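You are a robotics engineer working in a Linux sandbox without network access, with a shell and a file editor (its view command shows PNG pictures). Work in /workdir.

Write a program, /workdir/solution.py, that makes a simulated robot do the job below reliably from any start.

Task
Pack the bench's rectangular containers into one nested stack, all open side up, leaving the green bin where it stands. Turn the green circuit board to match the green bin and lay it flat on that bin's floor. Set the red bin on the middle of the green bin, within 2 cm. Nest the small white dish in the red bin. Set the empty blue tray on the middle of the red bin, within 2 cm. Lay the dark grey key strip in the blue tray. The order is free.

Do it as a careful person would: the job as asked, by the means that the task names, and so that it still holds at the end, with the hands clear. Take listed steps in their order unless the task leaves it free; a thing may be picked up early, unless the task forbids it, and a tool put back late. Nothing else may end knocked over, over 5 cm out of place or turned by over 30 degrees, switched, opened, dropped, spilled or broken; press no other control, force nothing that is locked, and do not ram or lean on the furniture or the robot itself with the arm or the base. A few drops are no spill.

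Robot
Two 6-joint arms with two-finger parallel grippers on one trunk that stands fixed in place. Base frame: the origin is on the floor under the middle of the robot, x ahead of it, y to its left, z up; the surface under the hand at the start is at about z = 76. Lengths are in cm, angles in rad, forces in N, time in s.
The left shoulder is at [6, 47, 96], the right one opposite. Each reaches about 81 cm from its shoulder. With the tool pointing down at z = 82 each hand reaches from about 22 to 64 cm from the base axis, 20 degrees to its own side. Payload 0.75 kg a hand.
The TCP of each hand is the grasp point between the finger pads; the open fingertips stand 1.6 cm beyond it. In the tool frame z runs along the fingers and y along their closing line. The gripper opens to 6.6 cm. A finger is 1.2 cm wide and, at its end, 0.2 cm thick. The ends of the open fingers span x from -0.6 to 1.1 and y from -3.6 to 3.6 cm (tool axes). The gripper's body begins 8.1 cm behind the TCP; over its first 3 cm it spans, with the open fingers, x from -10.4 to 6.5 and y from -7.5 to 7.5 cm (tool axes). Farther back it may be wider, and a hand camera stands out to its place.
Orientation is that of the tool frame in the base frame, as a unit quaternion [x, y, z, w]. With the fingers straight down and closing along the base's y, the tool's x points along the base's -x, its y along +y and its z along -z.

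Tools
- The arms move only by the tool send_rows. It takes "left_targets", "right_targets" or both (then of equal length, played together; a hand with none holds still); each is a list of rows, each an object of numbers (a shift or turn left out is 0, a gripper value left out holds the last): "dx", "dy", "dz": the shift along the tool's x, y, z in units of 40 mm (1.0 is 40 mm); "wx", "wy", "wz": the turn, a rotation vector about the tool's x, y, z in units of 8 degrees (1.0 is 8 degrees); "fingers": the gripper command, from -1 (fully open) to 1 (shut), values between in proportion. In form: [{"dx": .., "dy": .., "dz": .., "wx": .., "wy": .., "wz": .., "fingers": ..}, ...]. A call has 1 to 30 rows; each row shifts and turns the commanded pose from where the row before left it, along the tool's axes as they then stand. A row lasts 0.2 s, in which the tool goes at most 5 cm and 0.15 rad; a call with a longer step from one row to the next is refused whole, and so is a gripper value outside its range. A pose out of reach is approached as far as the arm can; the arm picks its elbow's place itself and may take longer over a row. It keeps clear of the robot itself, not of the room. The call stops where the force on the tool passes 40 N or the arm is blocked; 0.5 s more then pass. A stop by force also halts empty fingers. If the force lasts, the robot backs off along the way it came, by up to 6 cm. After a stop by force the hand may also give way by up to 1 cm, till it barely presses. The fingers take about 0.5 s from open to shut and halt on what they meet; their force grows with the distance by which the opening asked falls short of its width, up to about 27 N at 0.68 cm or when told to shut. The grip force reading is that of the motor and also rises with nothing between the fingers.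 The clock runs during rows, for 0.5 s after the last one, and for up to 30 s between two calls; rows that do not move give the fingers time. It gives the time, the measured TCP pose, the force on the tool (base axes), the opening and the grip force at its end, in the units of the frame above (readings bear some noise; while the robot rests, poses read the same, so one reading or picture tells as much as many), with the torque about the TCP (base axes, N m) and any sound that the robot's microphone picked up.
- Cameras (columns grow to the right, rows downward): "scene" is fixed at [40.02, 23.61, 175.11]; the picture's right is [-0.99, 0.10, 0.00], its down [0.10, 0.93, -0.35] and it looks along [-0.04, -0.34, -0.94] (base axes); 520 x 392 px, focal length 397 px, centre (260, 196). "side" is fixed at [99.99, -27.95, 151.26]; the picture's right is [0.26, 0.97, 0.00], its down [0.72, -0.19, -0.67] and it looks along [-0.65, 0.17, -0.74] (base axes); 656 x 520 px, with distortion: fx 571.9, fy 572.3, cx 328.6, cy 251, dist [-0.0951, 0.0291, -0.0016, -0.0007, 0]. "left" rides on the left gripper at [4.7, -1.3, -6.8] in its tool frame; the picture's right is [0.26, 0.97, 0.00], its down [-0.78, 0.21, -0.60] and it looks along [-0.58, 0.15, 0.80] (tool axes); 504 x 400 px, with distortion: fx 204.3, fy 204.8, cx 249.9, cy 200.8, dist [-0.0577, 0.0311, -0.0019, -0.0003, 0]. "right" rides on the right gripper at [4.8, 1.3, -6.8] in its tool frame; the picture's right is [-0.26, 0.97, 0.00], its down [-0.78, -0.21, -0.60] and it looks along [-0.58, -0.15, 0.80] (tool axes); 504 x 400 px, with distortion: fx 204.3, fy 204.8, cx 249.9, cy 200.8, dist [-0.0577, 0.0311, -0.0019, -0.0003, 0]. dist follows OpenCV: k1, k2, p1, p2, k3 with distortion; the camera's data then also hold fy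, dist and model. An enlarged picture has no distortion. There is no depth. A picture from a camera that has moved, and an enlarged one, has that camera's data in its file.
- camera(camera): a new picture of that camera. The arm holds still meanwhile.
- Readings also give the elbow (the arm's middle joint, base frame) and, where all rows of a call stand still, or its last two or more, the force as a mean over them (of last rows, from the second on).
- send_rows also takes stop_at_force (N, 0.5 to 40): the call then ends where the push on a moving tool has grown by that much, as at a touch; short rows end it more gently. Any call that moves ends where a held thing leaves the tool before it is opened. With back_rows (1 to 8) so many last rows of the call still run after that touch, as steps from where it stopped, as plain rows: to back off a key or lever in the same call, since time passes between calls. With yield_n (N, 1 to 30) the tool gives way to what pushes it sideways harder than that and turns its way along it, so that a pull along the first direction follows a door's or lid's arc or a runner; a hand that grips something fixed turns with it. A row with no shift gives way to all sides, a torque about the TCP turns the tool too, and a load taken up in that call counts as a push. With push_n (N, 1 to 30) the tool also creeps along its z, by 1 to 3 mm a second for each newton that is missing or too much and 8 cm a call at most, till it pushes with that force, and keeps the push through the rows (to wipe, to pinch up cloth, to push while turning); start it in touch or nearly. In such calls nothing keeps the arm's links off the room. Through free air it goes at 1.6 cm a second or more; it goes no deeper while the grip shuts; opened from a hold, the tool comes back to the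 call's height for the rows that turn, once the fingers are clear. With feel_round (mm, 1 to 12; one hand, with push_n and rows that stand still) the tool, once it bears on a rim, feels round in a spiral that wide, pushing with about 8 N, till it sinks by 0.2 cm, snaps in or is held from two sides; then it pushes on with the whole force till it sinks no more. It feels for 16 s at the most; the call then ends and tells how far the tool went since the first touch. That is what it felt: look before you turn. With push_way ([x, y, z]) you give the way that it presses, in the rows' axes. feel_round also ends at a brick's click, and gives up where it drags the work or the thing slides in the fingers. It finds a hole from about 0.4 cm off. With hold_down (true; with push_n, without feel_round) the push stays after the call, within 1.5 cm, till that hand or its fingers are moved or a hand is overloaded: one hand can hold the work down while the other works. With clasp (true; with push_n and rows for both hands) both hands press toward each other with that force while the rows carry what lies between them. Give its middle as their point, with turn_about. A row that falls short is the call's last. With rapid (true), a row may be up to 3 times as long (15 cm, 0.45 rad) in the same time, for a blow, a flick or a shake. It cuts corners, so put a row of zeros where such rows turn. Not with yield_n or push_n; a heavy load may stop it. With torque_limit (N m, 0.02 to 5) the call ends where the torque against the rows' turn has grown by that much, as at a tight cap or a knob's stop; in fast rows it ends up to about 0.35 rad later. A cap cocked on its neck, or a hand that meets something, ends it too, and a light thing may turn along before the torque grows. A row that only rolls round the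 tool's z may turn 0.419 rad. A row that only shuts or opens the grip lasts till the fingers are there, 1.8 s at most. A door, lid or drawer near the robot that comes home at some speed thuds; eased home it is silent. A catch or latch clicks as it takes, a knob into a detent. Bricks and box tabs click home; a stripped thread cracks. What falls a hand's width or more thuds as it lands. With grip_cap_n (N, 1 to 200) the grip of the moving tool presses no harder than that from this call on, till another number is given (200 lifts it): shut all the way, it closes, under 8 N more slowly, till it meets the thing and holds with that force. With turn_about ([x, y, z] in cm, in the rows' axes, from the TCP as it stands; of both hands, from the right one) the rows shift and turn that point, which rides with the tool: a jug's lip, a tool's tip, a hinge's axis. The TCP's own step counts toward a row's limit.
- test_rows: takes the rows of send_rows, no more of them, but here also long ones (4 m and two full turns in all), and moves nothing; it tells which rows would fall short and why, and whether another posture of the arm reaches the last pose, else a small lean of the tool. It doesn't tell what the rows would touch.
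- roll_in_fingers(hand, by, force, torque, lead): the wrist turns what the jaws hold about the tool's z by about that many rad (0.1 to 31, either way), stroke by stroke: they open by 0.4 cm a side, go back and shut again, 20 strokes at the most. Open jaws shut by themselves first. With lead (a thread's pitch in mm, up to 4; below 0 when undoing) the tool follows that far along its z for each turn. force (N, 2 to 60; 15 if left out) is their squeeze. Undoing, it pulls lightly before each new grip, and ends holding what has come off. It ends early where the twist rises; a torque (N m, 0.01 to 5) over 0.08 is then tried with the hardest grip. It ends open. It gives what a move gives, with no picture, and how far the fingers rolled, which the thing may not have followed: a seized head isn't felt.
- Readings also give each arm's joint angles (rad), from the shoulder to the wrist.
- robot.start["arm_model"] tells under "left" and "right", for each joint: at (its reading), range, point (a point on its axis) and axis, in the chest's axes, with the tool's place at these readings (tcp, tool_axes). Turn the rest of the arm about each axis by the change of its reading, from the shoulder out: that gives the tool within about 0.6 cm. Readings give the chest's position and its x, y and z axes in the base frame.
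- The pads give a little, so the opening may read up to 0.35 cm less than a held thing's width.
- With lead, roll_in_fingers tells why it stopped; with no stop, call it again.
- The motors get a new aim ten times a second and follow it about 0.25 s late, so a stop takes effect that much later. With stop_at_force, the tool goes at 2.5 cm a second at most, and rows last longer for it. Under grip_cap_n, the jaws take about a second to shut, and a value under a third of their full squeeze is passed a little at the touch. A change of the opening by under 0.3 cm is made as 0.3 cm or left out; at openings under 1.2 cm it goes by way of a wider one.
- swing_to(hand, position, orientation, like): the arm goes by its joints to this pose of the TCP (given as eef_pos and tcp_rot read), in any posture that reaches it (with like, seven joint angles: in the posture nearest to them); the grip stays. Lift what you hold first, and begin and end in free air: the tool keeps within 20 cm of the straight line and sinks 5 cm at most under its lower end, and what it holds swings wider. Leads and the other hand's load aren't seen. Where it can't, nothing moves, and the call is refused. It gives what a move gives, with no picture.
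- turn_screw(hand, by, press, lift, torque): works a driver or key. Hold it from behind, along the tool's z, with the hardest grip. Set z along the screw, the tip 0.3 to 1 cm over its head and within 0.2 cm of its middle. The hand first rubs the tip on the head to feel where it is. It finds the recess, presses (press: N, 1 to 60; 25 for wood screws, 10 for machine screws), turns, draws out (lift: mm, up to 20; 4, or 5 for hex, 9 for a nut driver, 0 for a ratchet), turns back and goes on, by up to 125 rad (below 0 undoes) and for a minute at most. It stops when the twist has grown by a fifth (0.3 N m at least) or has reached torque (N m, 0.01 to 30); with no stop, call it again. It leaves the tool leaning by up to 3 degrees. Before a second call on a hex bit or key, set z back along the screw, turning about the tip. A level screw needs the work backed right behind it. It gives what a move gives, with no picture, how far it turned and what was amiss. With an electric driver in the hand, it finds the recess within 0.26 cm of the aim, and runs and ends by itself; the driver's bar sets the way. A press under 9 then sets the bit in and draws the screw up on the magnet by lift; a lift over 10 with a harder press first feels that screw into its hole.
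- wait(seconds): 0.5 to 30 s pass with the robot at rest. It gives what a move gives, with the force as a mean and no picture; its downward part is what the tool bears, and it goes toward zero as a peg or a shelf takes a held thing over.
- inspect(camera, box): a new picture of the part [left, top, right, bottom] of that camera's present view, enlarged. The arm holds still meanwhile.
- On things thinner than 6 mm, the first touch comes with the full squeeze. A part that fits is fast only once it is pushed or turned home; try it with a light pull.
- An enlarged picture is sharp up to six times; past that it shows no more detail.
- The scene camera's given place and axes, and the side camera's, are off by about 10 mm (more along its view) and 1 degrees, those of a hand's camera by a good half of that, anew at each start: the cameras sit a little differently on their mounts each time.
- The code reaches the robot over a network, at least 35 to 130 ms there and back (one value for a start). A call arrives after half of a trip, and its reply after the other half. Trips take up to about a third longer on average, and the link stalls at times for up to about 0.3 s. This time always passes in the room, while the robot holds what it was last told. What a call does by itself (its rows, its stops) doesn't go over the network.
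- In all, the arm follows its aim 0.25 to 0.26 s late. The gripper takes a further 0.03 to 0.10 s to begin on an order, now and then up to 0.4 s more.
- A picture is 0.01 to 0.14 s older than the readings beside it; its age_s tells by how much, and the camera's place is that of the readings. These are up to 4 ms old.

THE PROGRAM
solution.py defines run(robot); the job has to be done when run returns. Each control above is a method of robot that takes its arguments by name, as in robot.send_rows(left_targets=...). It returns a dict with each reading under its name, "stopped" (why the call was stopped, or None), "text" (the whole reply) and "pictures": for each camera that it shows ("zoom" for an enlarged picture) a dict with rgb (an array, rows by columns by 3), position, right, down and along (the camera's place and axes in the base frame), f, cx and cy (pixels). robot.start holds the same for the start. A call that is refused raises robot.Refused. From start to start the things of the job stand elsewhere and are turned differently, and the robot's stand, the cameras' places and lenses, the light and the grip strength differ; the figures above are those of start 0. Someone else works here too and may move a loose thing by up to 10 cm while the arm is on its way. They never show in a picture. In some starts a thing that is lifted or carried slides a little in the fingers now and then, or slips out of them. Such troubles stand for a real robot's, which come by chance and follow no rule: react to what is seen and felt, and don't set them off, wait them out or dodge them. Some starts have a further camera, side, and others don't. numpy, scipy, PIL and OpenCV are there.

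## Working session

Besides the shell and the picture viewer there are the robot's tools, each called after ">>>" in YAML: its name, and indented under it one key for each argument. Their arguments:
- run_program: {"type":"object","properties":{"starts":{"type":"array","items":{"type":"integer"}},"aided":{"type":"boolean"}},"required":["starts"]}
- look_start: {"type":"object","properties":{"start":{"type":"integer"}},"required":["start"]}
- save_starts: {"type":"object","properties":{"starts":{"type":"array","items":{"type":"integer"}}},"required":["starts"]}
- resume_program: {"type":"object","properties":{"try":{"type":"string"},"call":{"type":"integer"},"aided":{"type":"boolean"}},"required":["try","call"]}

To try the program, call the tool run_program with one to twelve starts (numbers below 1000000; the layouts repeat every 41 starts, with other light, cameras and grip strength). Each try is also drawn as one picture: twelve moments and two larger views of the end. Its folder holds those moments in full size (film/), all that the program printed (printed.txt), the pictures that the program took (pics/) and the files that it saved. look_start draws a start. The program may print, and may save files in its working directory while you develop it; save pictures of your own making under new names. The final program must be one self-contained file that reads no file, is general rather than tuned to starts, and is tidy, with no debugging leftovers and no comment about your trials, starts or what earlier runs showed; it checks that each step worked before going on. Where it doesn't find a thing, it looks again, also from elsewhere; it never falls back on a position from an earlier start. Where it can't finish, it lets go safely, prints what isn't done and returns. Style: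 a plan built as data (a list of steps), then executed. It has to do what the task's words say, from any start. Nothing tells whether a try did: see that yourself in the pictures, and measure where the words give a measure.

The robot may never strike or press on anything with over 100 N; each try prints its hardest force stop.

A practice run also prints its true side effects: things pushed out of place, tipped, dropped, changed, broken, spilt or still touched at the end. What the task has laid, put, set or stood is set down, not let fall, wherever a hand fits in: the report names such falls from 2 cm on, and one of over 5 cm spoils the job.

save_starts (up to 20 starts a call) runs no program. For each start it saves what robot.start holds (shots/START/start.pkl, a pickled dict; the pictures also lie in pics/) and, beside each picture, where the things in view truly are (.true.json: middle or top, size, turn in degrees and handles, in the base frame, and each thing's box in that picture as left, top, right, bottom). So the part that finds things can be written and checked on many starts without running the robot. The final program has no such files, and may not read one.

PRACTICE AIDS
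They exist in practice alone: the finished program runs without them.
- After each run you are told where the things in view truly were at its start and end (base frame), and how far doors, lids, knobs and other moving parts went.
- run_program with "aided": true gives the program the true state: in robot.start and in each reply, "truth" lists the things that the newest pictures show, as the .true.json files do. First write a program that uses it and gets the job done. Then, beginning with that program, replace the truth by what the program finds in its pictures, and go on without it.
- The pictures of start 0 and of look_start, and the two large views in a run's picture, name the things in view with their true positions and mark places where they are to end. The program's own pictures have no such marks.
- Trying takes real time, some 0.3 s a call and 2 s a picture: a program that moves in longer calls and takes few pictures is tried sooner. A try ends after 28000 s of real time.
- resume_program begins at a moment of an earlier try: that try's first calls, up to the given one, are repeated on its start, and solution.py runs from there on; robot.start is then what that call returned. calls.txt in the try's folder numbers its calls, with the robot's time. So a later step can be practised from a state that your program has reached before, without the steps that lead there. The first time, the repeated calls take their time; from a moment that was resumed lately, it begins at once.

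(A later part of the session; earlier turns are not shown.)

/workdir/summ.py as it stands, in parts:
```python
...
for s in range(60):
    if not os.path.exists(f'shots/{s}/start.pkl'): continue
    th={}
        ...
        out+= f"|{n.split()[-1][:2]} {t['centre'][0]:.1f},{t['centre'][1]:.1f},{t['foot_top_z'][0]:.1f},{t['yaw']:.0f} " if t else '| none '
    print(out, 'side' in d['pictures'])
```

```bash
cd /workdir; mkdir -p viz; cat > mont.py <<'E'
import cv2,numpy as np,pickle,sys
def mont(ims,cols):
    h=max(i.shape[0] for i in ims); w=max(i.shape[1] for i in ims)
    rows=(len(ims)+cols-1)//cols
    M=np.zeros((rows*h,cols*w,3),np.uint8)
    for k,i in enumerate(ims):
        M[(k//cols)*h:(k//cols)*h+i.shape[0],(k%cols)*w:(k%cols)*w+i.shape[1]]=i
    return M
if __name__=='__main__':
    cam=sys.argv[1]; ss=[int(x) for x in sys.argv[3:]]
    ims=[]
    for s in ss:
        d=pickle.load(open(f'shots/{s}/start.pkl','rb'))
        im=d['pictures'][cam]['rgb'][:,:,::-1].copy()
        cv2.putText(im,str(s),(5,20),0,0.7,(0,255,255),2)
        ims.append(im)
    cv2.imwrite(sys.argv[2],mont(ims,3 if cam=='side' else 4))
E
python3 mont.py scene viz/scene_a.png 0 1 2 3 4 5 6 7 8 9 10 11; python3 mont.py side viz/side_a.png 0 1 2 3 4 5 7 13 14
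python3 - <<'E'
import pickle,numpy as np
for s in range(0,60,2):
    d=pickle.load(open(f'shots/{s}/start.pkl','rb'))
    p=d['pictures']
    print(s,p['scene']['position'],p['scene']['along'],p['scene']['f'],p['scene']['rgb'].shape,'|',p['side']['position'],p['side']['f'],p['side']['rgb'].shape,'|',p['left']['f'],p['left']['rgb'].shape,d['left_eef_pos'],d['right_eef_pos'],d['chest position'])
E
```

```text
0 [ 40.02  23.61 175.11] [-0.0354 -0.345  -0.938 ] 396.9 (392, 520, 3) | [ 99.99 -27.95 151.26] 571.9 (520, 656, 3) | 204.3 (400, 504, 3) [35.23, 3.84, 100.4] [35.89, -41.11, 110.94] [-0.0, 0.02, 95.99]
2 [ 47.71  -3.15 176.42] [-0.0046 -0.1553 -0.9879] 383.1 (392, 520, 3) | [105.59 -31.65 144.52] 564.9 (520, 656, 3) | 204.3 (400, 504, 3) [35.3, 3.08, 100.46] [41.89, -38.02, 103.76] [-0.01, -0.0, 96.0]
4 [ 70.43   3.25 190.52] [-0.3562 -0.025  -0.9341] 364.6 (392, 520, 3) | [128.07 -13.38 194.28] 596.4 (520, 656, 3) | 204.3 (400, 504, 3) [41.16, 55.89, 99.31] [30.4, -41.36, 108.54] [0.01, 0.01, 95.99]
6 [ 66.02   7.82 177.28] [-0.3454 -0.1768 -0.9216] 445.3 (392, 520, 3) | [103.45  59.56 176.36] 652.2 (520, 656, 3) | 204.3 (400, 504, 3) [35.37, 1.22, 100.42] [35.24, -35.86, 104.45] [0.02, 0.02, 95.98]
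8 [ 43.6   -9.12 180.35] [-0.119  -0.046  -0.9918] 492.6 (392, 520, 3) | [ 81.24 -53.02 155.96] 491.2 (520, 656, 3) | 204.3 (400, 504, 3) [29.06, 0.9, 106.22] [32.79, -40.62, 109.19] [0.0, -0.01, 96.01]
10 [ 63.42 -29.33 176.73] [-0.2368  0.2192 -0.9465] 349.3 (392, 520, 3) | [ 98.64 -57.14 137.55] 518.7 (520, 656, 3) | 204.3 (400, 504, 3) [28.64, 4.68, 107.15] [40.52, -36.93, 109.33] [0.01, -0.01, 96.01]
12 [ 23.64   7.91 188.95] [ 0.0544 -0.1941 -0.9795] 363.3 (392, 520, 3) | [-33.62 -31.79 153.45] 542.3 (520, 656, 3) | 204.3 (400, 504, 3) [39.6, 46.99, 104.46] [32.11, -49.4, 104.73] [0.0, -0.0, 96.0]
14 [ 21.26  -3.5  175.51] [ 0.2267  0.0193 -0.9738] 538.5 (392, 520, 3) | [ 82.26 -39.25 161.42] 501.1 (520, 656, 3) | 204.3 (400, 504, 3) [34.65, 7.34, 100.44] [42.55, -31.13, 103.18] [-0.0, 0.0, 96.0]
16 [ 59.68  13.07 195.65] [-0.1443 -0.2239 -0.9639] 487.1 (392, 520, 3) | [128.04  14.59 151.91] 442.7 (520, 656, 3) | 204.3 (400, 504, 3) [40.72, 57.47, 98.98] [29.77, -41.89, 104.08] [0.0, 0.0, 96.01]
18 [ 56.11   9.33 193.24] [-0.1362 -0.2042 -0.9694] 538.5 (392, 520, 3) | [ 91.82 -42.34 162.86] 489.0 (520, 656, 3) | 204.3 (400, 504, 3) [39.98, 59.94, 102.22] [34.07, -29.09, 104.45] [0.0, 0.01, 96.0]
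20 [ 47.46 -13.9  179.92] [-0.1383  0.0971 -0.9856] 321.7 (392, 520, 3) | [103.85 -26.06 151.27] 549.6 (520, 656, 3) | 204.3 (400, 504, 3) [35.25, 3.51, 100.34] [40.85, -39.71, 111.25] [-0.0, 0.01, 96.0]
22 [ 37.69   6.69 178.12] [ 0.0185 -0.1513 -0.9883] 398.0 (392, 520, 3) | [107.32 -31.06 142.78] 597.2 (520, 656, 3) | 204.3 (400, 504, 3) [34.92, 5.94, 100.46] [42.0, -36.77, 105.26] [0.01, 0.0, 96.01]
24 [  9.22  17.57 187.16] [ 0.3276 -0.1516 -0.9326] 447.5 (392, 520, 3) | [ 36.94 -80.41 152.1 ] 458.8 (520, 656, 3) | 204.3 (400, 504, 3) [39.62, 47.02, 103.67] [27.41, -42.52, 107.93] [-0.01, -0.0, 96.0]
26 [ 38.83  19.95 189.43] [-0.0183 -0.2951 -0.9553] 402.8 (392, 520, 3) | [103.26  14.66 164.06] 453.9 (520, 656, 3) | 204.3 (400, 504, 3) [39.58, 47.1, 104.42] [31.83, -34.46, 104.86] [-0.01, 0.0, 96.0]
28 [ 59.94   9.24 178.15] [-0.2391 -0.2938 -0.9255] 481.5 (392, 520, 3) | [111.16  13.2  136.31] 513.1 (520, 656, 3) | 204.3 (400, 504, 3) [28.78, -3.22, 100.51] [36.97, -44.31, 104.32] [0.01, 0.0, 96.01]
30 [ 55.31   9.11 178.58] [-0.2868 -0.2098 -0.9347] 449.6 (392, 520, 3) | [ 60.18 -82.21 137.73] 511.5 (520, 656, 3) | 204.3 (400, 504, 3) [28.99, -0.13, 100.33] [30.89, -38.69, 104.15] [0.0, -0.01, 96.01]
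32 [ 50.43 -19.87 178.58] [-0.1796  0.0526 -0.9823] 487.0 (392, 520, 3) | [ 84.6   37.86 191.8 ] 652.2 (520, 656, 3) | 204.3 (400, 504, 3) [28.99, -1.31, 100.41] [27.47, -39.66, 106.96] [0.01, -0.0, 96.01]
34 [ 34.47  15.44 176.96] [-0.0057 -0.2864 -0.9581] 387.0 (392, 520, 3) | [108.25 -11.76 146.69] 614.5 (520, 656, 3) | 204.3 (400, 504, 3) [28.95, -1.73, 100.32] [42.7, -39.07, 105.0] [-0.0, -0.01, 96.0]
36 [ 50.04  14.27 173.47] [-0.1706 -0.2765 -0.9458] 483.2 (392, 520, 3) | [125.25 -34.62 173.23] 652.2 (520, 656, 3) | 204.3 (400, 504, 3) [28.96, -0.73, 100.44] [34.11, -39.38, 107.64] [0.01, 0.0, 96.0]
38 [ 13.92  -0.28 189.09] [ 1.928e-01  7.000e-04 -9.812e-01] 386.6 (392, 520, 3) | [ 81.11 -86.61 182.69] 629.1 (520, 656, 3) | 204.3 (400, 504, 3) [39.53, 47.03, 103.67] [38.72, -44.92, 110.67] [-0.0, 0.01, 96.0]
40 [ 28.92 -12.42 191.76] [ 0.0797 -0.0081 -0.9968] 508.9 (392, 520, 3) | [ 89.61 -48.63 161.15] 503.8 (520, 656, 3) | 204.3 (400, 504, 3) [39.59, 47.04, 103.59] [39.11, -45.43, 110.84] [-0.01, -0.02, 96.0]
42 [ 57.02  10.09 212.09] [-0.1322 -0.2478 -0.9597] 538.5 (392, 520, 3) | [ 84.48 -59.29 151.68] 498.2 (520, 656, 3) | 204.3 (400, 504, 3) [28.77, -3.29, 100.27] [33.32, -37.06, 113.18] [0.02, -0.0, 95.99]
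44 [ 65.46  -0.29 179.76] [-0.3472 -0.1236 -0.9296] 433.9 (392, 520, 3) | [ 79.65  52.55 143.36] 571.9 (520, 656, 3) | 204.3 (400, 504, 3) [29.0, -0.15, 100.42] [37.32, -39.38, 103.7] [-0.01, -0.02, 95.98]
46 [ 40.54  18.16 179.67] [-0.0249 -0.2804 -0.9596] 395.9 (392, 520, 3) | [ 66.76 -77.31 142.12] 498.9 (520, 656, 3) | 204.3 (400, 504, 3) [35.26, 3.08, 100.48] [31.3, -27.86, 113.74] [0.01, 0.01, 96.01]
48 [ 71.88  11.67 174.15] [-0.3669 -0.2041 -0.9076] 457.5 (392, 520, 3) | [128.85  37.36 168.76] 652.2 (520, 656, 3) | 204.3 (400, 504, 3) [35.2, 3.84, 100.33] [36.55, -27.63, 108.44] [-0.01, 0.02, 96.0]
50 [ 43.28  -1.56 178.87] [ 0.0039 -0.0904 -0.9959] 362.6 (392, 520, 3) | [ 89.83 -64.43 135.62] 547.4 (520, 656, 3) | 204.3 (400, 504, 3) [35.29, 3.25, 100.36] [35.14, -42.81, 106.31] [-0.01, -0.03, 96.01]
52 [ 79.2   27.06 185.86] [-0.409 -0.183 -0.894] 393.9 (392, 520, 3) | [135.1  -29.53 184.19] 652.2 (520, 656, 3) | 204.3 (400, 504, 3) [39.54, 60.78, 99.85] [32.78, -25.98, 103.7] [-0.02, 0.0, 96.01]
54 [ 58.91 -16.89 177.69] [-0.2524  0.0127 -0.9675] 524.8 (392, 520, 3) | [ 89.47  49.34 182.47] 652.2 (520, 656, 3) | 204.3 (400, 504, 3) [28.87, -1.97, 100.36] [29.21, -36.93, 106.34] [0.0, 0.0, 96.0]
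56 [ 71.52  -0.33 175.73] [-0.3367 -0.0886 -0.9374] 472.0 (392, 520, 3) | [ 15.48 -77.38 138.12] 636.9 (520, 656, 3) | 204.3 (400, 504, 3) [35.1, 4.67, 100.46] [41.97, -33.16, 106.08] [-0.0, -0.0, 96.0]
58 [ 49.77  -0.65 181.01] [-0.1756 -0.167  -0.9702] 458.3 (392, 520, 3) | [ 95.14  24.64 147.63] 541.6 (520, 656, 3) | 204.3 (400, 504, 3) [28.89, -3.06, 100.69] [32.89, -35.09, 109.03] [0.01, -0.02, 95.99]
```

View /workdir/viz/scene_a.png

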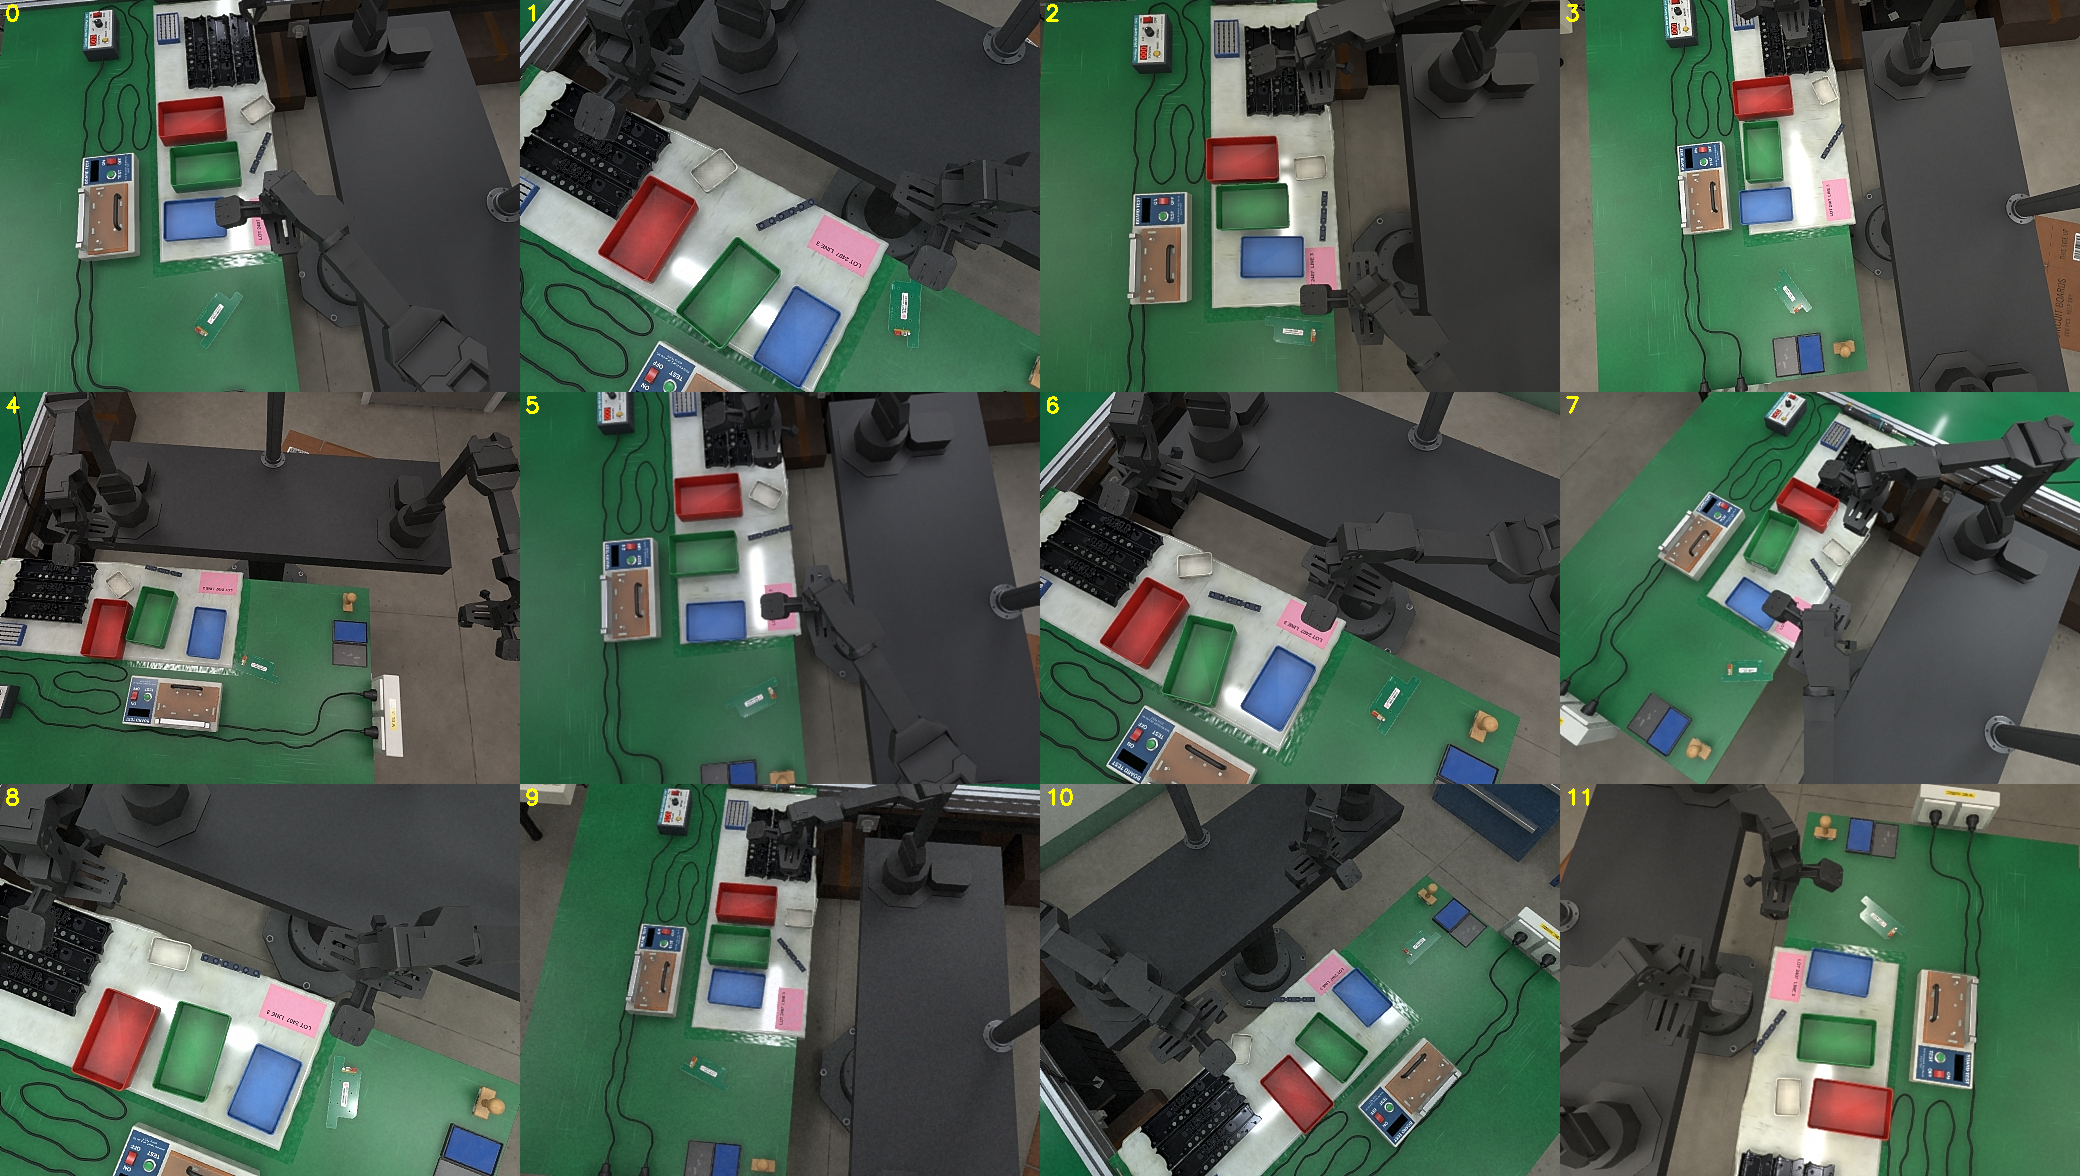

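View /workdir/viz/side_a.png

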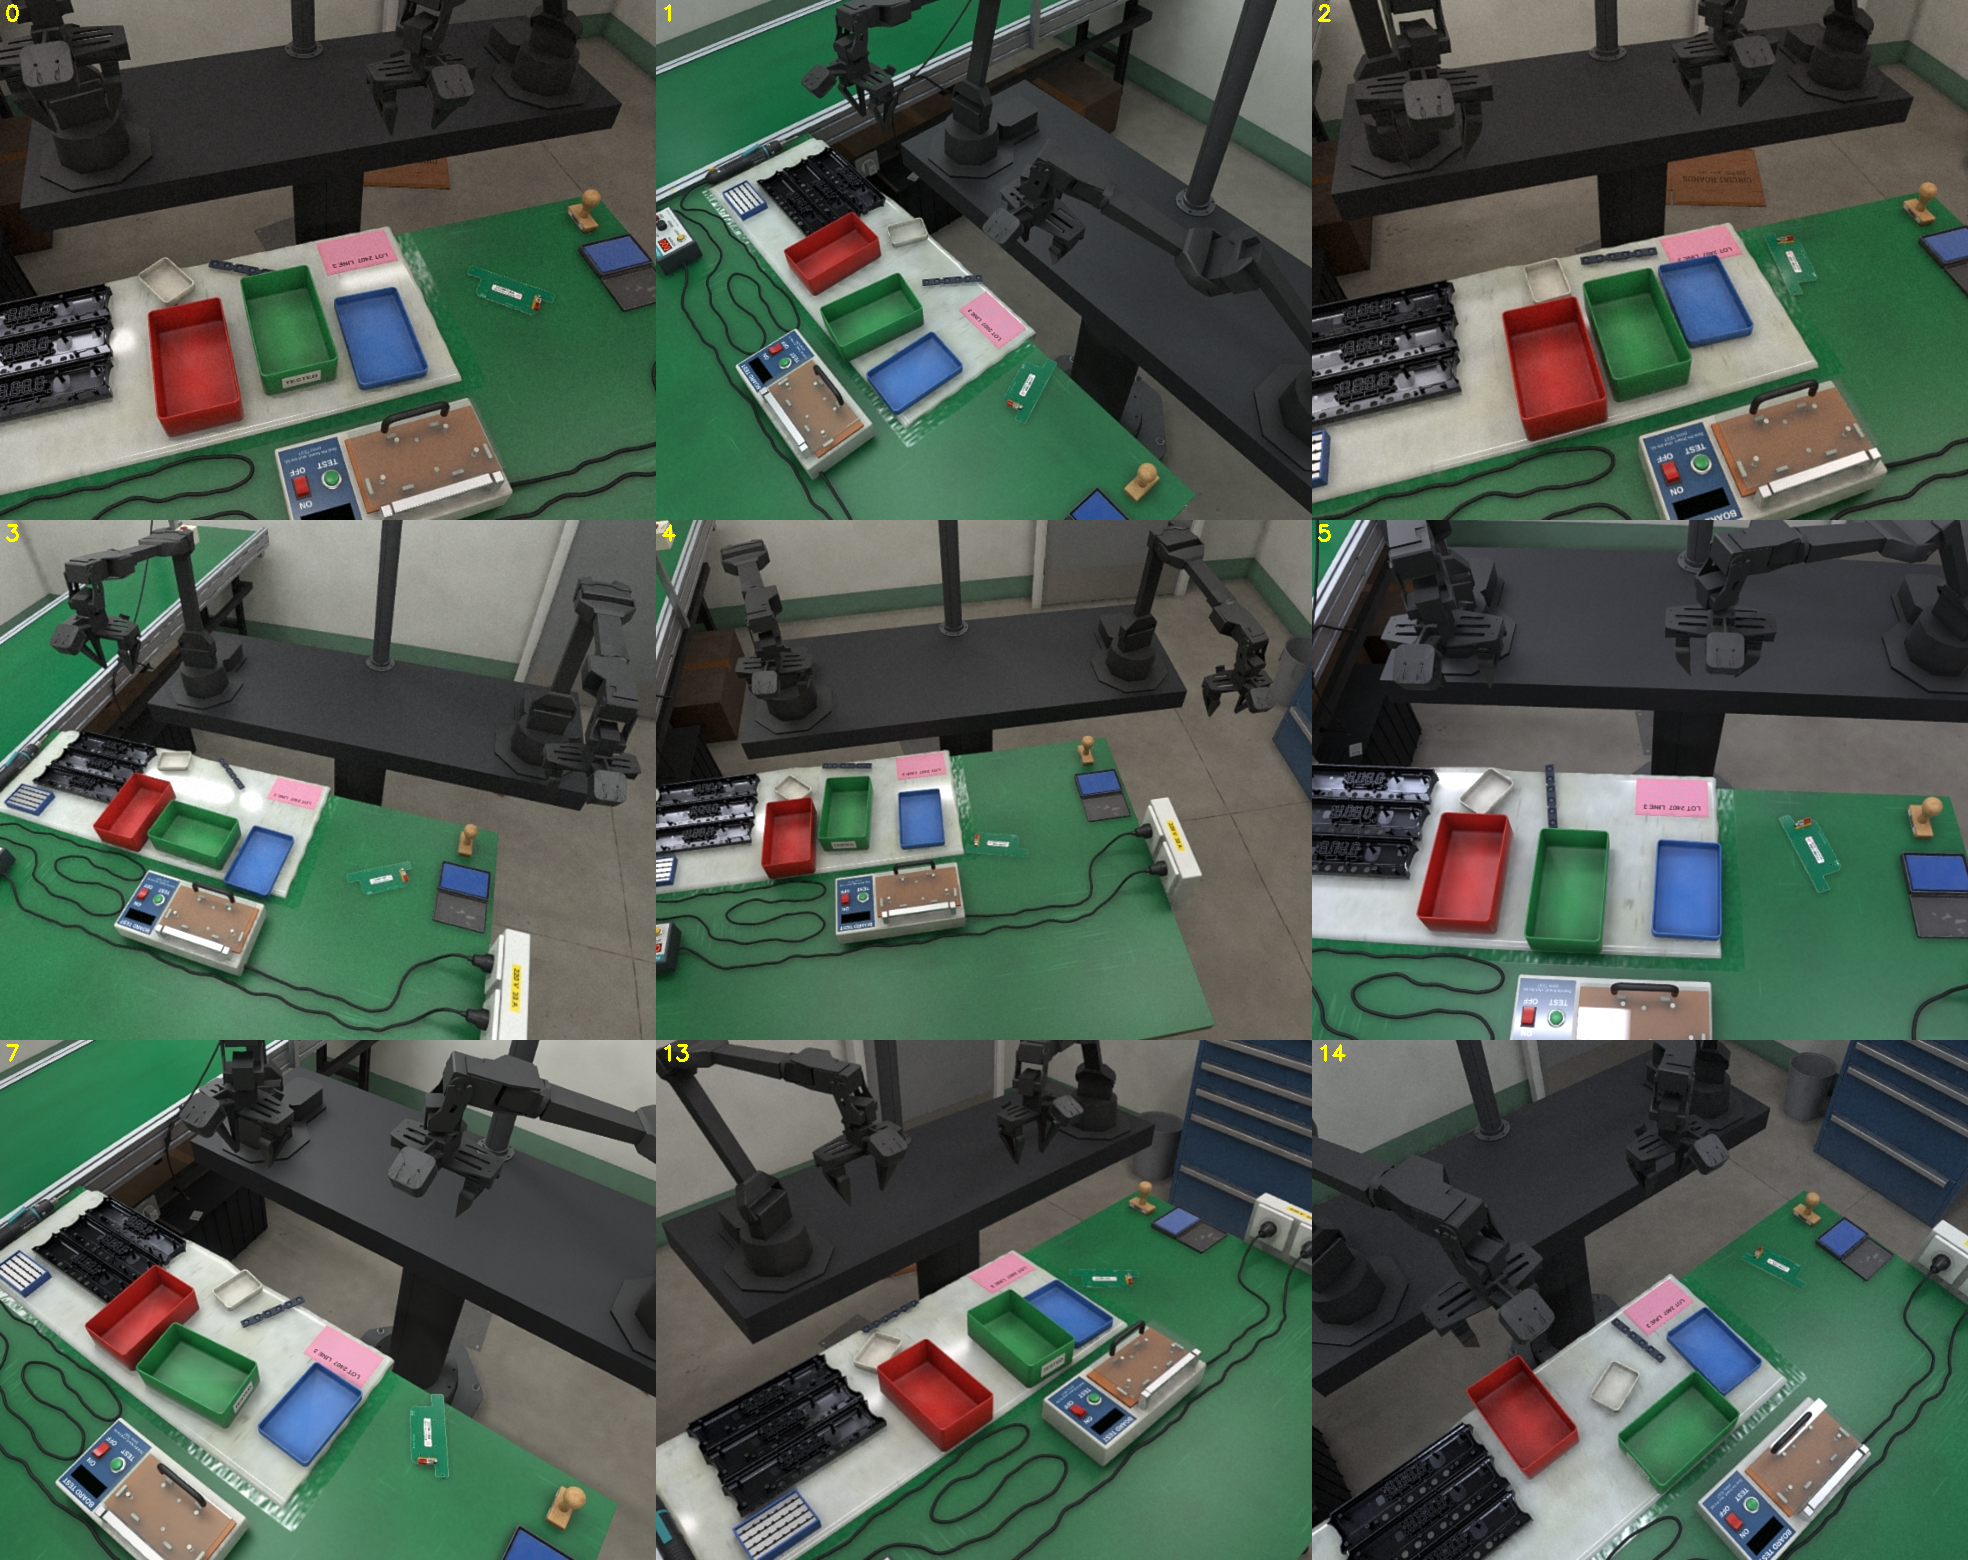

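```bash
cd /workdir; cat > solution.py <<'E'
import numpy as np, pickle, os, time, sys
from scipy.spatial.transform import Rotation as Rot

def proj(p, X):
    d = np.asarray(X,float) - p['position']
    z = d @ p['along']
    return p['cx'] + p['f']*(d@p['right'])/z, p['cy'] + p['f']*(d@p['down'])/z

def run(robot):
    print(os.getcwd(), os.listdir('.'), sys.path, os.cpu_count(), os.path.exists('/workdir/mont.py'))
    print([m for m in dir(robot) if not m.startswith('_')])
    s = robot.start
    print(s.keys())
    print(s['truth'])
    log = []
    for cam in ['side','scene']:
        p = s['pictures'][cam]
        for X,h in [((51.5,16.9,75.8),50),((52,-27,79),110),((35.3,-37.6,76.9),40),((35.9,-24.3,76.4),45),((54.8,-7.2,77.1),60)]:
            u,v = proj(p,X)
            if cam=='scene': h*=0.7
            r = robot.inspect(camera=cam, box=[int(u-h),int(v-h*0.8),int(u+h),int(v+h*0.8)])
            z = r['pictures']['zoom']
            print(cam, {k:(v if k!='rgb' else v.shape) for k,v in z.items()}, r.keys())
    print(r['text'])
    for i in range(3):
        r = robot.send_rows(right_targets=[{}])
        print(r['clock'], r['right_eef_pos'], r['right_tcp_rot'], r['right_wrist_force'], list(r['pictures']))
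    print(r['text'])
    for i in range(4):
        r = robot.send_rows(right_targets=[{'dx':-0.5}]*2)
        print(r['clock'], r['right_eef_pos'], r['right_tcp_rot'], r['right_wrist_force'])
    for i in range(4):
        r = robot.send_rows(right_targets=[{'dx':-0.05}])
        print(r['clock'], r['right_eef_pos'], r['right_tcp_rot'], r['right_wrist_force'])
    for i in range(4):
        r = robot.send_rows(right_targets=[{'dx':0.05}])
        print(r['clock'], r['right_eef_pos'], r['right_tcp_rot'], r['right_wrist_force'])
    r = robot.wait(seconds=1)
    print(r['text'])
    r = robot.test_rows(right_targets=[{'dx':-5}])
    print(r)
    r = robot.camera(camera='right')
    print(r['text'], r['truth'])
    pickle.dump(log, open('log.pkl','wb'))
E
```

```text
(no output)
```

>>> run_program:
  starts: [0]
  aided: true

```text
start 0: the program ran to its end; ended at 15 s after 28 calls; force stops 0; side effects: none; picture: runs/004_start0/film.png
truly, at the start (base frame, cm): circuit board middle [51.5, 16.9, 75.8], turned 49.0 degrees; green tested bin top [50.8, -20.5, 76.2], turned 90.0 degrees; red reject bin middle [53.5, -34.8, 79.0], turned -90.0 degrees; green tested bin middle [50.8, -20.5, 79.0], turned 90.0 degrees; screw dish middle [35.3, -37.6, 76.9], turned -149.0 degrees; red reject bin top [53.5, -34.8, 76.2], turned -90.0 degrees; key strip tray middle [54.8, -7.2, 77.1], turned -92.0 degrees; silicone key strip middle [35.9, -24.3, 76.4], turned 62.0 degrees; key strip tray top [54.8, -7.2, 76.2], turned -92.0 degrees; lot card middle [36.6, -5.0, 76.1], turned -90.0 degrees; panel housing middle [36.9, -59.9, 77.5], turned -90.0 degrees; panel housing middle [43.9, -59.9, 77.5], turned -90.0 degrees; panel housing middle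 [51.0, -60.2, 77.5], turned -90.0 degrees; inspection stamp middle [40.0, 38.5, 79.2], turned 0.0 degrees
truly, at the end (base frame, cm): circuit board middle [51.5, 16.9, 75.8], turned 49.0 degrees; green tested bin top [50.8, -20.5, 76.2], turned 90.0 degrees; red reject bin middle [53.5, -34.8, 79.0], turned -90.0 degrees; green tested bin middle [50.8, -20.5, 79.0], turned 90.0 degrees; screw dish middle [35.3, -37.6, 76.9], turned -149.0 degrees; red reject bin top [53.5, -34.8, 76.2], turned -90.0 degrees; key strip tray middle [54.8, -7.2, 77.1], turned -92.0 degrees; silicone key strip middle [35.9, -24.3, 76.4], turned 62.0 degrees; key strip tray top [54.8, -7.2, 76.2], turned -92.0 degrees; lot card middle [36.6, -5.0, 76.1], turned -90.0 degrees; panel housing middle [51.0, -60.2, 77.5], turned -90.0 degrees; panel housing middle [43.9, -59.9, 77.5], turned -90.0 degrees; tester power switch middle [75.1, -24.3, 80.8], turned to -12.0 degrees (shut -12.0, open 12.0); panel housing middle [36.9, -59.9, 77.5], turned -90.0 degrees; screwdriver cord middle [72.4, -54.4, 75.7]; inspection stamp middle [40.0, 38.5, 79.2], turned 0.0 degrees
truly, parts that move: tester power switch turns from -12 (shut) to 12 (open) degrees: -12 at the start, -12 to -12 on the way, -12 at the end
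rners': [[80.8, -81.8, 76.0], [79.1, -30.7, 75.6], [67.8, -30.3, 75.6], [65.5, -82.8, 77.1]], 'top_z': 77.4}, {'name': 'inspection stamp', 'centre': [40.0, 38.5, 79.2], 'size': [6.2, 3.2, 7.8], 'yaw': 0.0, 'tilt': 0, 'foot_top_z': [75.3, 83.1], 'handles': [[40.0, 38.5, 81.4]]}], 'pictures': {}}
taken [{'name': 'circuit board', 'centre': [51.5, 16.9, 75.8], 'size': [14.8, 5.9, 1.1], 'yaw': 49.0, 'tilt': 0, 'foot_top_z': [75.3, 76.4]}, {'name': 'green tested bin', 'top': [50.8, -20.5, 76.2], 'size': [9.8, 16.8], 'yaw': 90.0}, {'name': 'red reject bin', 'centre': [53.5, -34.8, 79.0], 'size': [11.0, 18.0, 6.0], 'yaw': -90.0, 'tilt': 0, 'foot_top_z': [76.0, 82.0]}, {'name': 'green tested bin', 'centre': [50.8, -20.5, 79.0], 'size': [11.0, 18.0, 6.0], 'yaw': 90.0, 'tilt': 0, 'foot_top_z': [76.0, 82.0]}, {'name': 'screw dish', 'centre': [35.3, -37.6, 76.9], 'size': [8.5, 6.0, 1.8], 'yaw': -149.0, 'tilt': 0, 'foot_top_z': [76.0, 77.8]}, {'name': 'red reject bin', 'top': [53.5, -34.8, 76.2], 'size': [9.8, 16.8], 'yaw': -90.0}, {'name': 'key strip tray', 'centre': [54.8, -7.2, 77.1], 'size': [10.5, 16.0, 2.2], 'yaw': -92.0, 'tilt': 0, 'foot_top_z': [76.0, 78.2]}, {'name': 'silicone key strip', 'centre': [35.9, -24.3, 76.4], 'size': [13.1, 1.6, 0.9], 'yaw': 62.0, 'tilt': 0, 'foot_top_z': [76.0, 76.9]}, {'name': 'key strip tray', 'top': [54.8, -7.2, 76.2], 'size': [9.3, 14.8], 'yaw': -92.0}, {'name': 'lot card', 'centre': [36.6, -5.0, 76.1], 'size': [12.7, 7.6, 0.2], 'yaw': -90.0, 'tilt': 0, 'foot_top_z': [76.0, 76.2]}, {'name': 'panel housing', 'centre': [51.0, -60.2, 77.5], 'size': [26.4, 7.0, 3.0], 'yaw': -90.0, 'tilt': 0, 'foot_top_z': [76.0, 79.0]}, {'name': 'panel housing', 'centre': [43.9, -59.9, 77.5], 'size': [26.4, 7.0, 3.0], 'yaw': -90.0, 'tilt': 0, 'foot_top_z': [76.0, 79.0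]}, {'name': 'tester power switch', 'centre': [75.1, -24.3, 80.8], 'handles': [[75.1, -24.3, 81.0]], 'moves': 'turns', 'axis': [0.0, 1.0, 0.0], 'pivot': [75.2, -24.3, 80.5], 'now': -12.0, 'shut_open': [-12.0, 12.0]}, {'name': 'panel housing', 'centre': [36.9, -59.9, 77.5], 'size': [26.4, 7.0, 3.0], 'yaw': -90.0, 'tilt': 0, 'foot_top_z': [76.0, 79.0]}, {'name': 'screwdriver cord', 'centre': [72.4, -54.4, 75.7], 'corners': [[80.8, -81.8, 76.0], [79.1, -30.7, 75.6], [67.8, -30.3, 75.6], [65.5, -82.8, 77.1]], 'top_z': 77.4}, {'name': 'inspection stamp', 'centre': [40.0, 38.5, 79.2], 'size': [6.2, 3.2, 7.8], 'yaw': 0.0, 'tilt': 0, 'foot_top_z': [75.3, 83.1], 'handles': [[40.0, 38.5, 81.4]]}]
```

```bash
cd /workdir; ls -R runs/004_start0 | head -70; cut -c1-700 runs/004_start0/printed.txt; cat runs/004_start0/calls.txt | head -30
```

```text
runs/004_start0:
calls.txt
film
film.png
log.pkl
pics
printed.txt
solution.py

runs/004_start0/film:
00_0s.png
01_0s.png
02_6s.png
03_6s.png
04_6s.png
05_6s.png
06_11s.png
07_11s.png
08_11s.png
09_11s.png
10_15s.png
11_15s.png

runs/004_start0/pics:
000_left.json
000_left.png
000_right.json
000_right.png
000_scene.json
000_scene.png
000_side.json
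000_side.png
001_zoom.json
001_zoom.png
002_zoom.json
002_zoom.png
003_zoom.json
003_zoom.png
004_zoom.json
004_zoom.png
005_zoom.json
005_zoom.png
006_zoom.json
006_zoom.png
007_zoom.json
007_zoom.png
008_zoom.json
008_zoom.png
009_zoom.json
009_zoom.png
010_zoom.json
010_zoom.png
030_right.json
030_right.png
['Refused', 'start']
dict_keys(['stopped', 'text', 'clock', 'left_eef_pos', 'left_tcp_rot', 'left_wrist_force', 'left_torque', 'left_width', 'left_finger_force', 'left_joint angles', 'left_elbow', 'right_eef_pos', 'right_tcp_rot', 'right_wrist_force', 'right_torque', 'right_width', 'right_finger_force', 'right_joint angles', 'right_elbow', 'chest position', 'chest axes', 'truth', 'pictures', 'arm_model'])
[{'name': 'circuit board', 'centre': [51.5, 16.9, 75.8], 'size': [14.8, 5.9, 1.1], 'yaw': 49.0, 'tilt': 0, 'foot_top_z': [75.3, 76.4]}, {'name': 'green tested bin', 'top': [50.8, -20.5, 76.2], 'size': [9.8, 16.8], 'yaw': 90.0}, {'name': 'red reject bin', 'centre': [53.5, -34.8, 79.0], 'size': [11.0, 18.0, 6.0], 'yaw': -90.0, 'tilt': 0, 'foot_top_z': [76.0, 82.0]}, {'name': 'green tested bin', 'centre': [50.8, -20.5, 79.0], 'size': [11.0, 18.0, 6.0], 'yaw': 90.0, 'tilt': 0, 'foot_top_z': [76.0, 82.0]}, {'name': 'screw dish', 'centre': [35.3, -37.6, 76.9], 'size': [8.5, 6.0, 1.8], 'yaw': -149.0, 'tilt': 0, 'foot_top_z': [76.0, 77.8]}, {'name': 'red reject bin', 'top': [53.5, -34.8, 76.2], 'siz
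side {'position': array([ 99.99, -27.95, 151.26]), 'right': array([0.2605, 0.9655, 0.    ]), 'down': array([ 0.7172, -0.1935, -0.6694]), 'along': array([-0.6463,  0.1744, -0.7429]), 'f': 3616.4, 'cx': -848.2, 'cy': -10.5, 'age_s': 0.109, 'rgb': (521, 656, 3)} dict_keys(['stopped', 'text', '6.32 times; it has an f, cx and cy of its own', 'truth', 'pictures'])
side {'position': array([ 99.99, -27.95, 151.26]), 'right': array([0.2605, 0.9655, 0.    ]), 'down': array([ 0.7172, -0.1935, -0.6694]), 'along': array([-0.6463,  0.1744, -0.7429]), 'f': 1657.5, 'cx': 560.6, 'cy': -11.6, 'age_s': 0.113, 'rgb': (521, 656, 3)} dict_keys(['stopped', 'text', '2.90 times; it has an f, cx and cy of its own', 'truth', 'pictures'])
side {'position': array([ 99.99, -27.95, 151.26]), 'right': array([0.2605, 0.9655, 0.    ]), 'down': array([ 0.7172, -0.1935, -0.6694]), 'along': array([-0.6463,  0.1744, -0.7429]), 'f': 4575.9, 'cx': 1600.1, 'cy': 8.8, 'age_s': 0.106, 'rgb': (521, 656, 3)} dict_keys(['stopped', 'text', '8.00 times; it has an f, cx and cy of its own', 'truth', 'pictures'])
side {'position': array([ 99.99, -27.95, 151.26]), 'right': array([0.2605, 0.9655, 0.    ]), 'down': array([ 0.7172, -0.1935, -0.6694]), 'along': array([-0.6463,  0.1744, -0.7429]), 'f': 4120.7, 'cx': 889.1, 'cy': 115.3, 'age_s': 0.1, 'rgb': (521, 656, 3)} dict_keys(['stopped', 'text', '7.21 times; it has an f, cx and cy of its own', 'truth', 'pictures'])
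side {'position': array([ 99.99, -27.95, 151.26]), 'right': array([0.2605, 0.9655, 0.    ]), 'down': array([ 0.7172, -0.1935, -0.6694]), 'along': array([-0.6463,  0.1744, -0.7429]), 'f': 3061.6, 'cx': 38.9, 'cy': -198.1, 'age_s': 0.093, 'rgb': (521, 656, 3)} dict_keys(['stopped', 'text', '5.35 times; it has an f, cx and cy of its own', 'truth', 'pictures'])
scene {'position': array([ 40.02,  23.61, 175.11]), 'right': array([-0.9948,  0.1021,  0.    ]), 'down': array([ 0.0958,  0.933 , -0.3468]), 'along': array([-0.0354, -0.345 , -0.938 ]), 'f': 2778.4, 'cx': 617.0, 'cy': -658.0, 'age_s': 0.075, 'rgb': (392, 520, 3)} dict_keys(['stopped', 'text', '7.00 times; it has an f, cx and cy of its own', 'truth', 'pictures'])
scene {'position': array([ 40.02,  23.61, 175.11]), 'right': array([-0.9948,  0.1021,  0.    ]), 'down': array([ 0.0958,  0.933 , -0.3468]), 'along': array([-0.0354, -0.345 , -0.938 ]), 'f': 1265.0, 'cx': 464.0, 'cy': 347.4, 'age_s': 0.125, 'rgb': (392, 520, 3)} dict_keys(['stopped', 'text', '3.19 times; it has an f, cx and cy of its own', 'truth', 'pictures'])
scene {'position': array([ 40.02,  23.61, 175.11]), 'right': array([-0.9948,  0.1021,  0.    ]), 'down': array([ 0.0958,  0.933 , -0.3468]), 'along': array([-0.0354, -0.345 , -0.938 ]), 'f': 3457.6, 'cx': 312.3, 'cy': 914.7, 'age_s': 0.119, 'rgb': (392, 520, 3)} dict_keys(['stopped', 'text', '8.71 times; it has an f, cx and cy of its own', 'truth', 'pictures'])
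scene {'position': array([ 40.02,  23.61, 175.11]), 'right': array([-0.9948,  0.1021,  0.    ]), 'down': array([ 0.0958,  0.933 , -0.3468]), 'along': array([-0.0354, -0.345 , -0.938 ]), 'f': 3111.8, 'cx': 287.4, 'cy': 509.6, 'age_s': 0.112, 'rgb': (392, 520, 3)} dict_keys(['stopped', 'text', '7.84 times; it has an f, cx and cy of its own', 'truth', 'pictures'])
scene {'position': array([ 40.02,  23.61, 175.11]), 'right': array([-0.9948,  0.1021,  0.    ]), 'down': array([ 0.0958,  0.933 , -0.3468]), 'along': array([-0.0354, -0.345 , -0.938 ]), 'f': 2322.3, 'cx': 669.6, 'cy': 46.8, 'age_s': 0.106, 'rgb': (392, 520, 3)} dict_keys(['stopped', 'text', '5.85 times; it has an f, cx and cy of its own', 'truth', 'pictures'])
5.85 times; it has an f, cx and cy of its own
1.4 [35.9, -41.08, 110.94] [-0.001, 1.0, 0.001, -0.003] [0.0, 0.4, 0.5] []
2.2 [35.9, -41.08, 110.95] [-0.001, 1.0, 0.001, -0.003] [0.6, 0.7, -0.1] []
2.9 [35.91, -41.08, 110.95] [-0.001, 1.0, 0.001, -0.003] [0.2, 1.0, 0.7] []
clock: 2.9
left_eef_pos: [35.23, 3.86, 100.39]
left_tcp_rot: [0.001, 1.0, 0.007, -0.003]
left_wrist_force: [1.0, -0.6, 0.7]
left_mean force: [0.59, -0.8, 0.29]
left_torque: [-0.08, 0.09, 0.02]
left_width: 6.61
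left_finger_force: 0.0
left_joint angles: [0.976, 0.639, 0.0, 0.803, -0.002, 1.716, 0.974]
left_elbow: [18.71, 28.2, 116.5]
right_eef_pos: [35.91, -41.08, 110.95]
right_tcp_rot: [-0.001, 1.0, 0.001, -0.003]
right_wrist_force: [0.2, 1.0, 0.7]
right_mean force: [0.04, 0.52, 0.65]
right_torque: [-0.15, 0.26, -0.05]
right_width: 6.61
right_finger_force: 0.0
right_joint angles: [0.194, -0.166, 0.0, 1.592, 0.002, 1.721, 0.192]
right_elbow: [6.89, -46.8, 126.62]
right joints allow a turn about the tool's z of: [2.793, -3.142]
chest position: [-0.0, 0.02, 95.99]
chest axes: [[1.0, 0.0, 0.0], [0.0, 1.0, 0.0], [0.0, 0.0, 1.0]]
3.9 [39.64, -40.93, 110.99] [-0.001, 1.0, 0.001, 0.001] [-13.0, -1.0, -9.3]
4.8 [43.58, -40.92, 111.08] [-0.002, 1.0, 0.001, 0.001] [-14.5, -1.9, -8.9]
5.8 [47.72, -40.87, 110.94] [-0.001, 1.0, 0.001, 0.0] [-17.7, -2.3, -11.0]
6.9 [51.86, -40.88, 111.04] [-0.002, 1.0, 0.001, -0.001] [-22.5, -3.1, -13.9]
7.6 [52.04, -40.89, 111.05] [-0.002, 1.0, 0.001, 0.0] [-23.4, -4.1, -14.4]
8.4 [52.21, -40.87, 111.02] [-0.002, 1.0, 0.001, -0.001] [-24.1, -2.7, -15.1]
9.2 [52.45, -40.92, 111.01] [-0.002, 1.0, 0.001, 0.0] [-24.4, -2.6, -14.4]
9.9 [52.67, -40.89, 111.01] [-0.002, 1.0, 0.001, 0.0] [-23.9, -2.9, -13.9]
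10.7 [52.62, -40.91, 110.65] [-0.002, 1.0, 0.0, -0.006] [11.7, 2.8, 9.3]
11.4 [52.6, -40.91, 110.17] [-0.002, 1.0, -0.001, -0.01] [18.6, 3.6, 10.5]
12.2 [52.55, -40.94, 109.63] [-0.002, 1.0, -0.002, -0.017] [27.2, 3.9, 11.7]
13.0 [52.43, -40.95, 109.39] [-0.002, 1.0, -0.002, -0.02] [29.6, 4.2, 12.6]
clock: 14.5
left_eef_pos: [35.22, 3.85, 100.38]
left_tcp_rot: [0.001, 1.0, 0.007, -0.003]
left_wrist_force: [-0.3, 0.9, 0.1]
left_mean force: [-0.28, 0.51, -0.25]
left_torque: [-0.04, 0.03, -0.04]
left_width: 6.61
left_finger_force: 0.1
left_joint angles: [0.977, 0.639, 0.0, 0.803, -0.002, 1.716, 0.974]
left_elbow: [18.71, 28.2, 116.5]
right_eef_pos: [52.41, -40.96, 109.4]
right_tcp_rot: [-0.002, 1.0, -0.002, -0.019]
right_wrist_force: [27.3, 3.6, 11.8]
right_mean force: [28.69, 3.95, 12.69]
right_torque: [-0.03, 0.44, -0.02]
right_width: 6.61
right_finger_force: 0.0
right_joint angles: [0.129, 0.482, 0.0, 0.766, 0.002, 1.934, 0.126]
right_elbow: [25.0, -44.5, 119.8]
chest position: [-0.0, 0.02, 95.99]
chest axes: [[1.0, 0.0, 0.0], [0.0, 1.0, 0.0], [0.0, 0.0, 1.0]]
{'stopped': None, 'text': 'right hand would fall short: row 1 (row 1: joint 5 at its end (1 is at the shoulder); short by 16.9 cm and 0.0 rad; no clear posture reaches the last pose from here)', 'right hand would fall short': 'row 1 (row 1: joint 5 at its end (1 is at the shoulder); short by 16.9 cm and 0.0 rad; no clear posture reaches the last pose from here)', 'truth': [{'name': 'circuit board', 'centre': [51.5, 16.9, 75.8], 'size': [14.8, 5.9, 1.1], 'yaw': 49.0, 'tilt': 0, 'foot_top_z': [75.3, 76.4]}, {'name': 'green tested bin', 'top': [50.8, -20.5, 76.2], 'size': [9.8, 16.8], 'yaw': 90.0}, {'name': 'red reject bin', 'centre': [53.5, -34.8, 79.0], 'size': [11.0, 18.0, 6.0], 'yaw': -90.0
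taken [{'name': 'circuit board', 'centre': [51.5, 16.9, 75.8], 'size': [14.8, 5.9, 1.1], 'yaw': 49.0, 'tilt': 0, 'foot_top_z': [75.3, 76.4]}, {'name': 'green tested bin', 'top': [50.8, -20.5, 76.2], 'size': [9.8, 16.8], 'yaw': 90.0}, {'name': 'red reject bin', 'centre': [53.5, -34.8, 79.0], 'size': [11.0, 18.0, 6.0], 'yaw': -90.0, 'tilt': 0, 'foot_top_z': [76.0, 82.0]}, {'name': 'green tested bin', 'centre': [50.8, -20.5, 79.0], 'size': [11.0, 18.0, 6.0], 'yaw': 90.0, 'tilt': 0, 'foot_top_z': [76.0, 82.0]}, {'name': 'screw dish', 'centre': [35.3, -37.6, 76.9], 'size': [8.5, 6.0, 1.8], 'yaw': -149.0, 'tilt': 0, 'foot_top_z': [76.0, 77.8]}, {'name': 'red reject bin', 'top': [53.5, -34.8, 76.2]
1 0.1 s inspect
2 0.1 s inspect
3 0.2 s inspect
4 0.3 s inspect
5 0.3 s inspect
6 0.4 s inspect
7 0.4 s inspect
8 0.5 s inspect
9 0.6 s inspect
10 0.6 s inspect
11 1.4 s send_rows
12 2.2 s send_rows
13 2.9 s send_rows
14 3.9 s send_rows
15 4.8 s send_rows
16 5.8 s send_rows
17 6.9 s send_rows
18 7.6 s send_rows
19 8.4 s send_rows
20 9.2 s send_rows
21 9.9 s send_rows
22 10.7 s send_rows
23 11.4 s send_rows
24 12.2 s send_rows
25 13.0 s send_rows
26 14.5 s wait
27 14.6 s test_rows
28 14.6 s camera
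```

```bash
cd /workdir; python3 - <<'E'
import cv2
from mont import mont
ims=[cv2.imread(f'runs/004_start0/pics/{i:03d}_zoom.png') for i in range(1,6)]+[cv2.imread('runs/004_start0/pics/030_right.png')]
cv2.imwrite('viz/a.png',mont(ims,3))
ims=[cv2.imread(f'runs/004_start0/pics/{i:03d}_zoom.png') for i in range(6,11)]
cv2.imwrite('viz/b.png',mont(ims,3))
E
```

```text
(no output)
```

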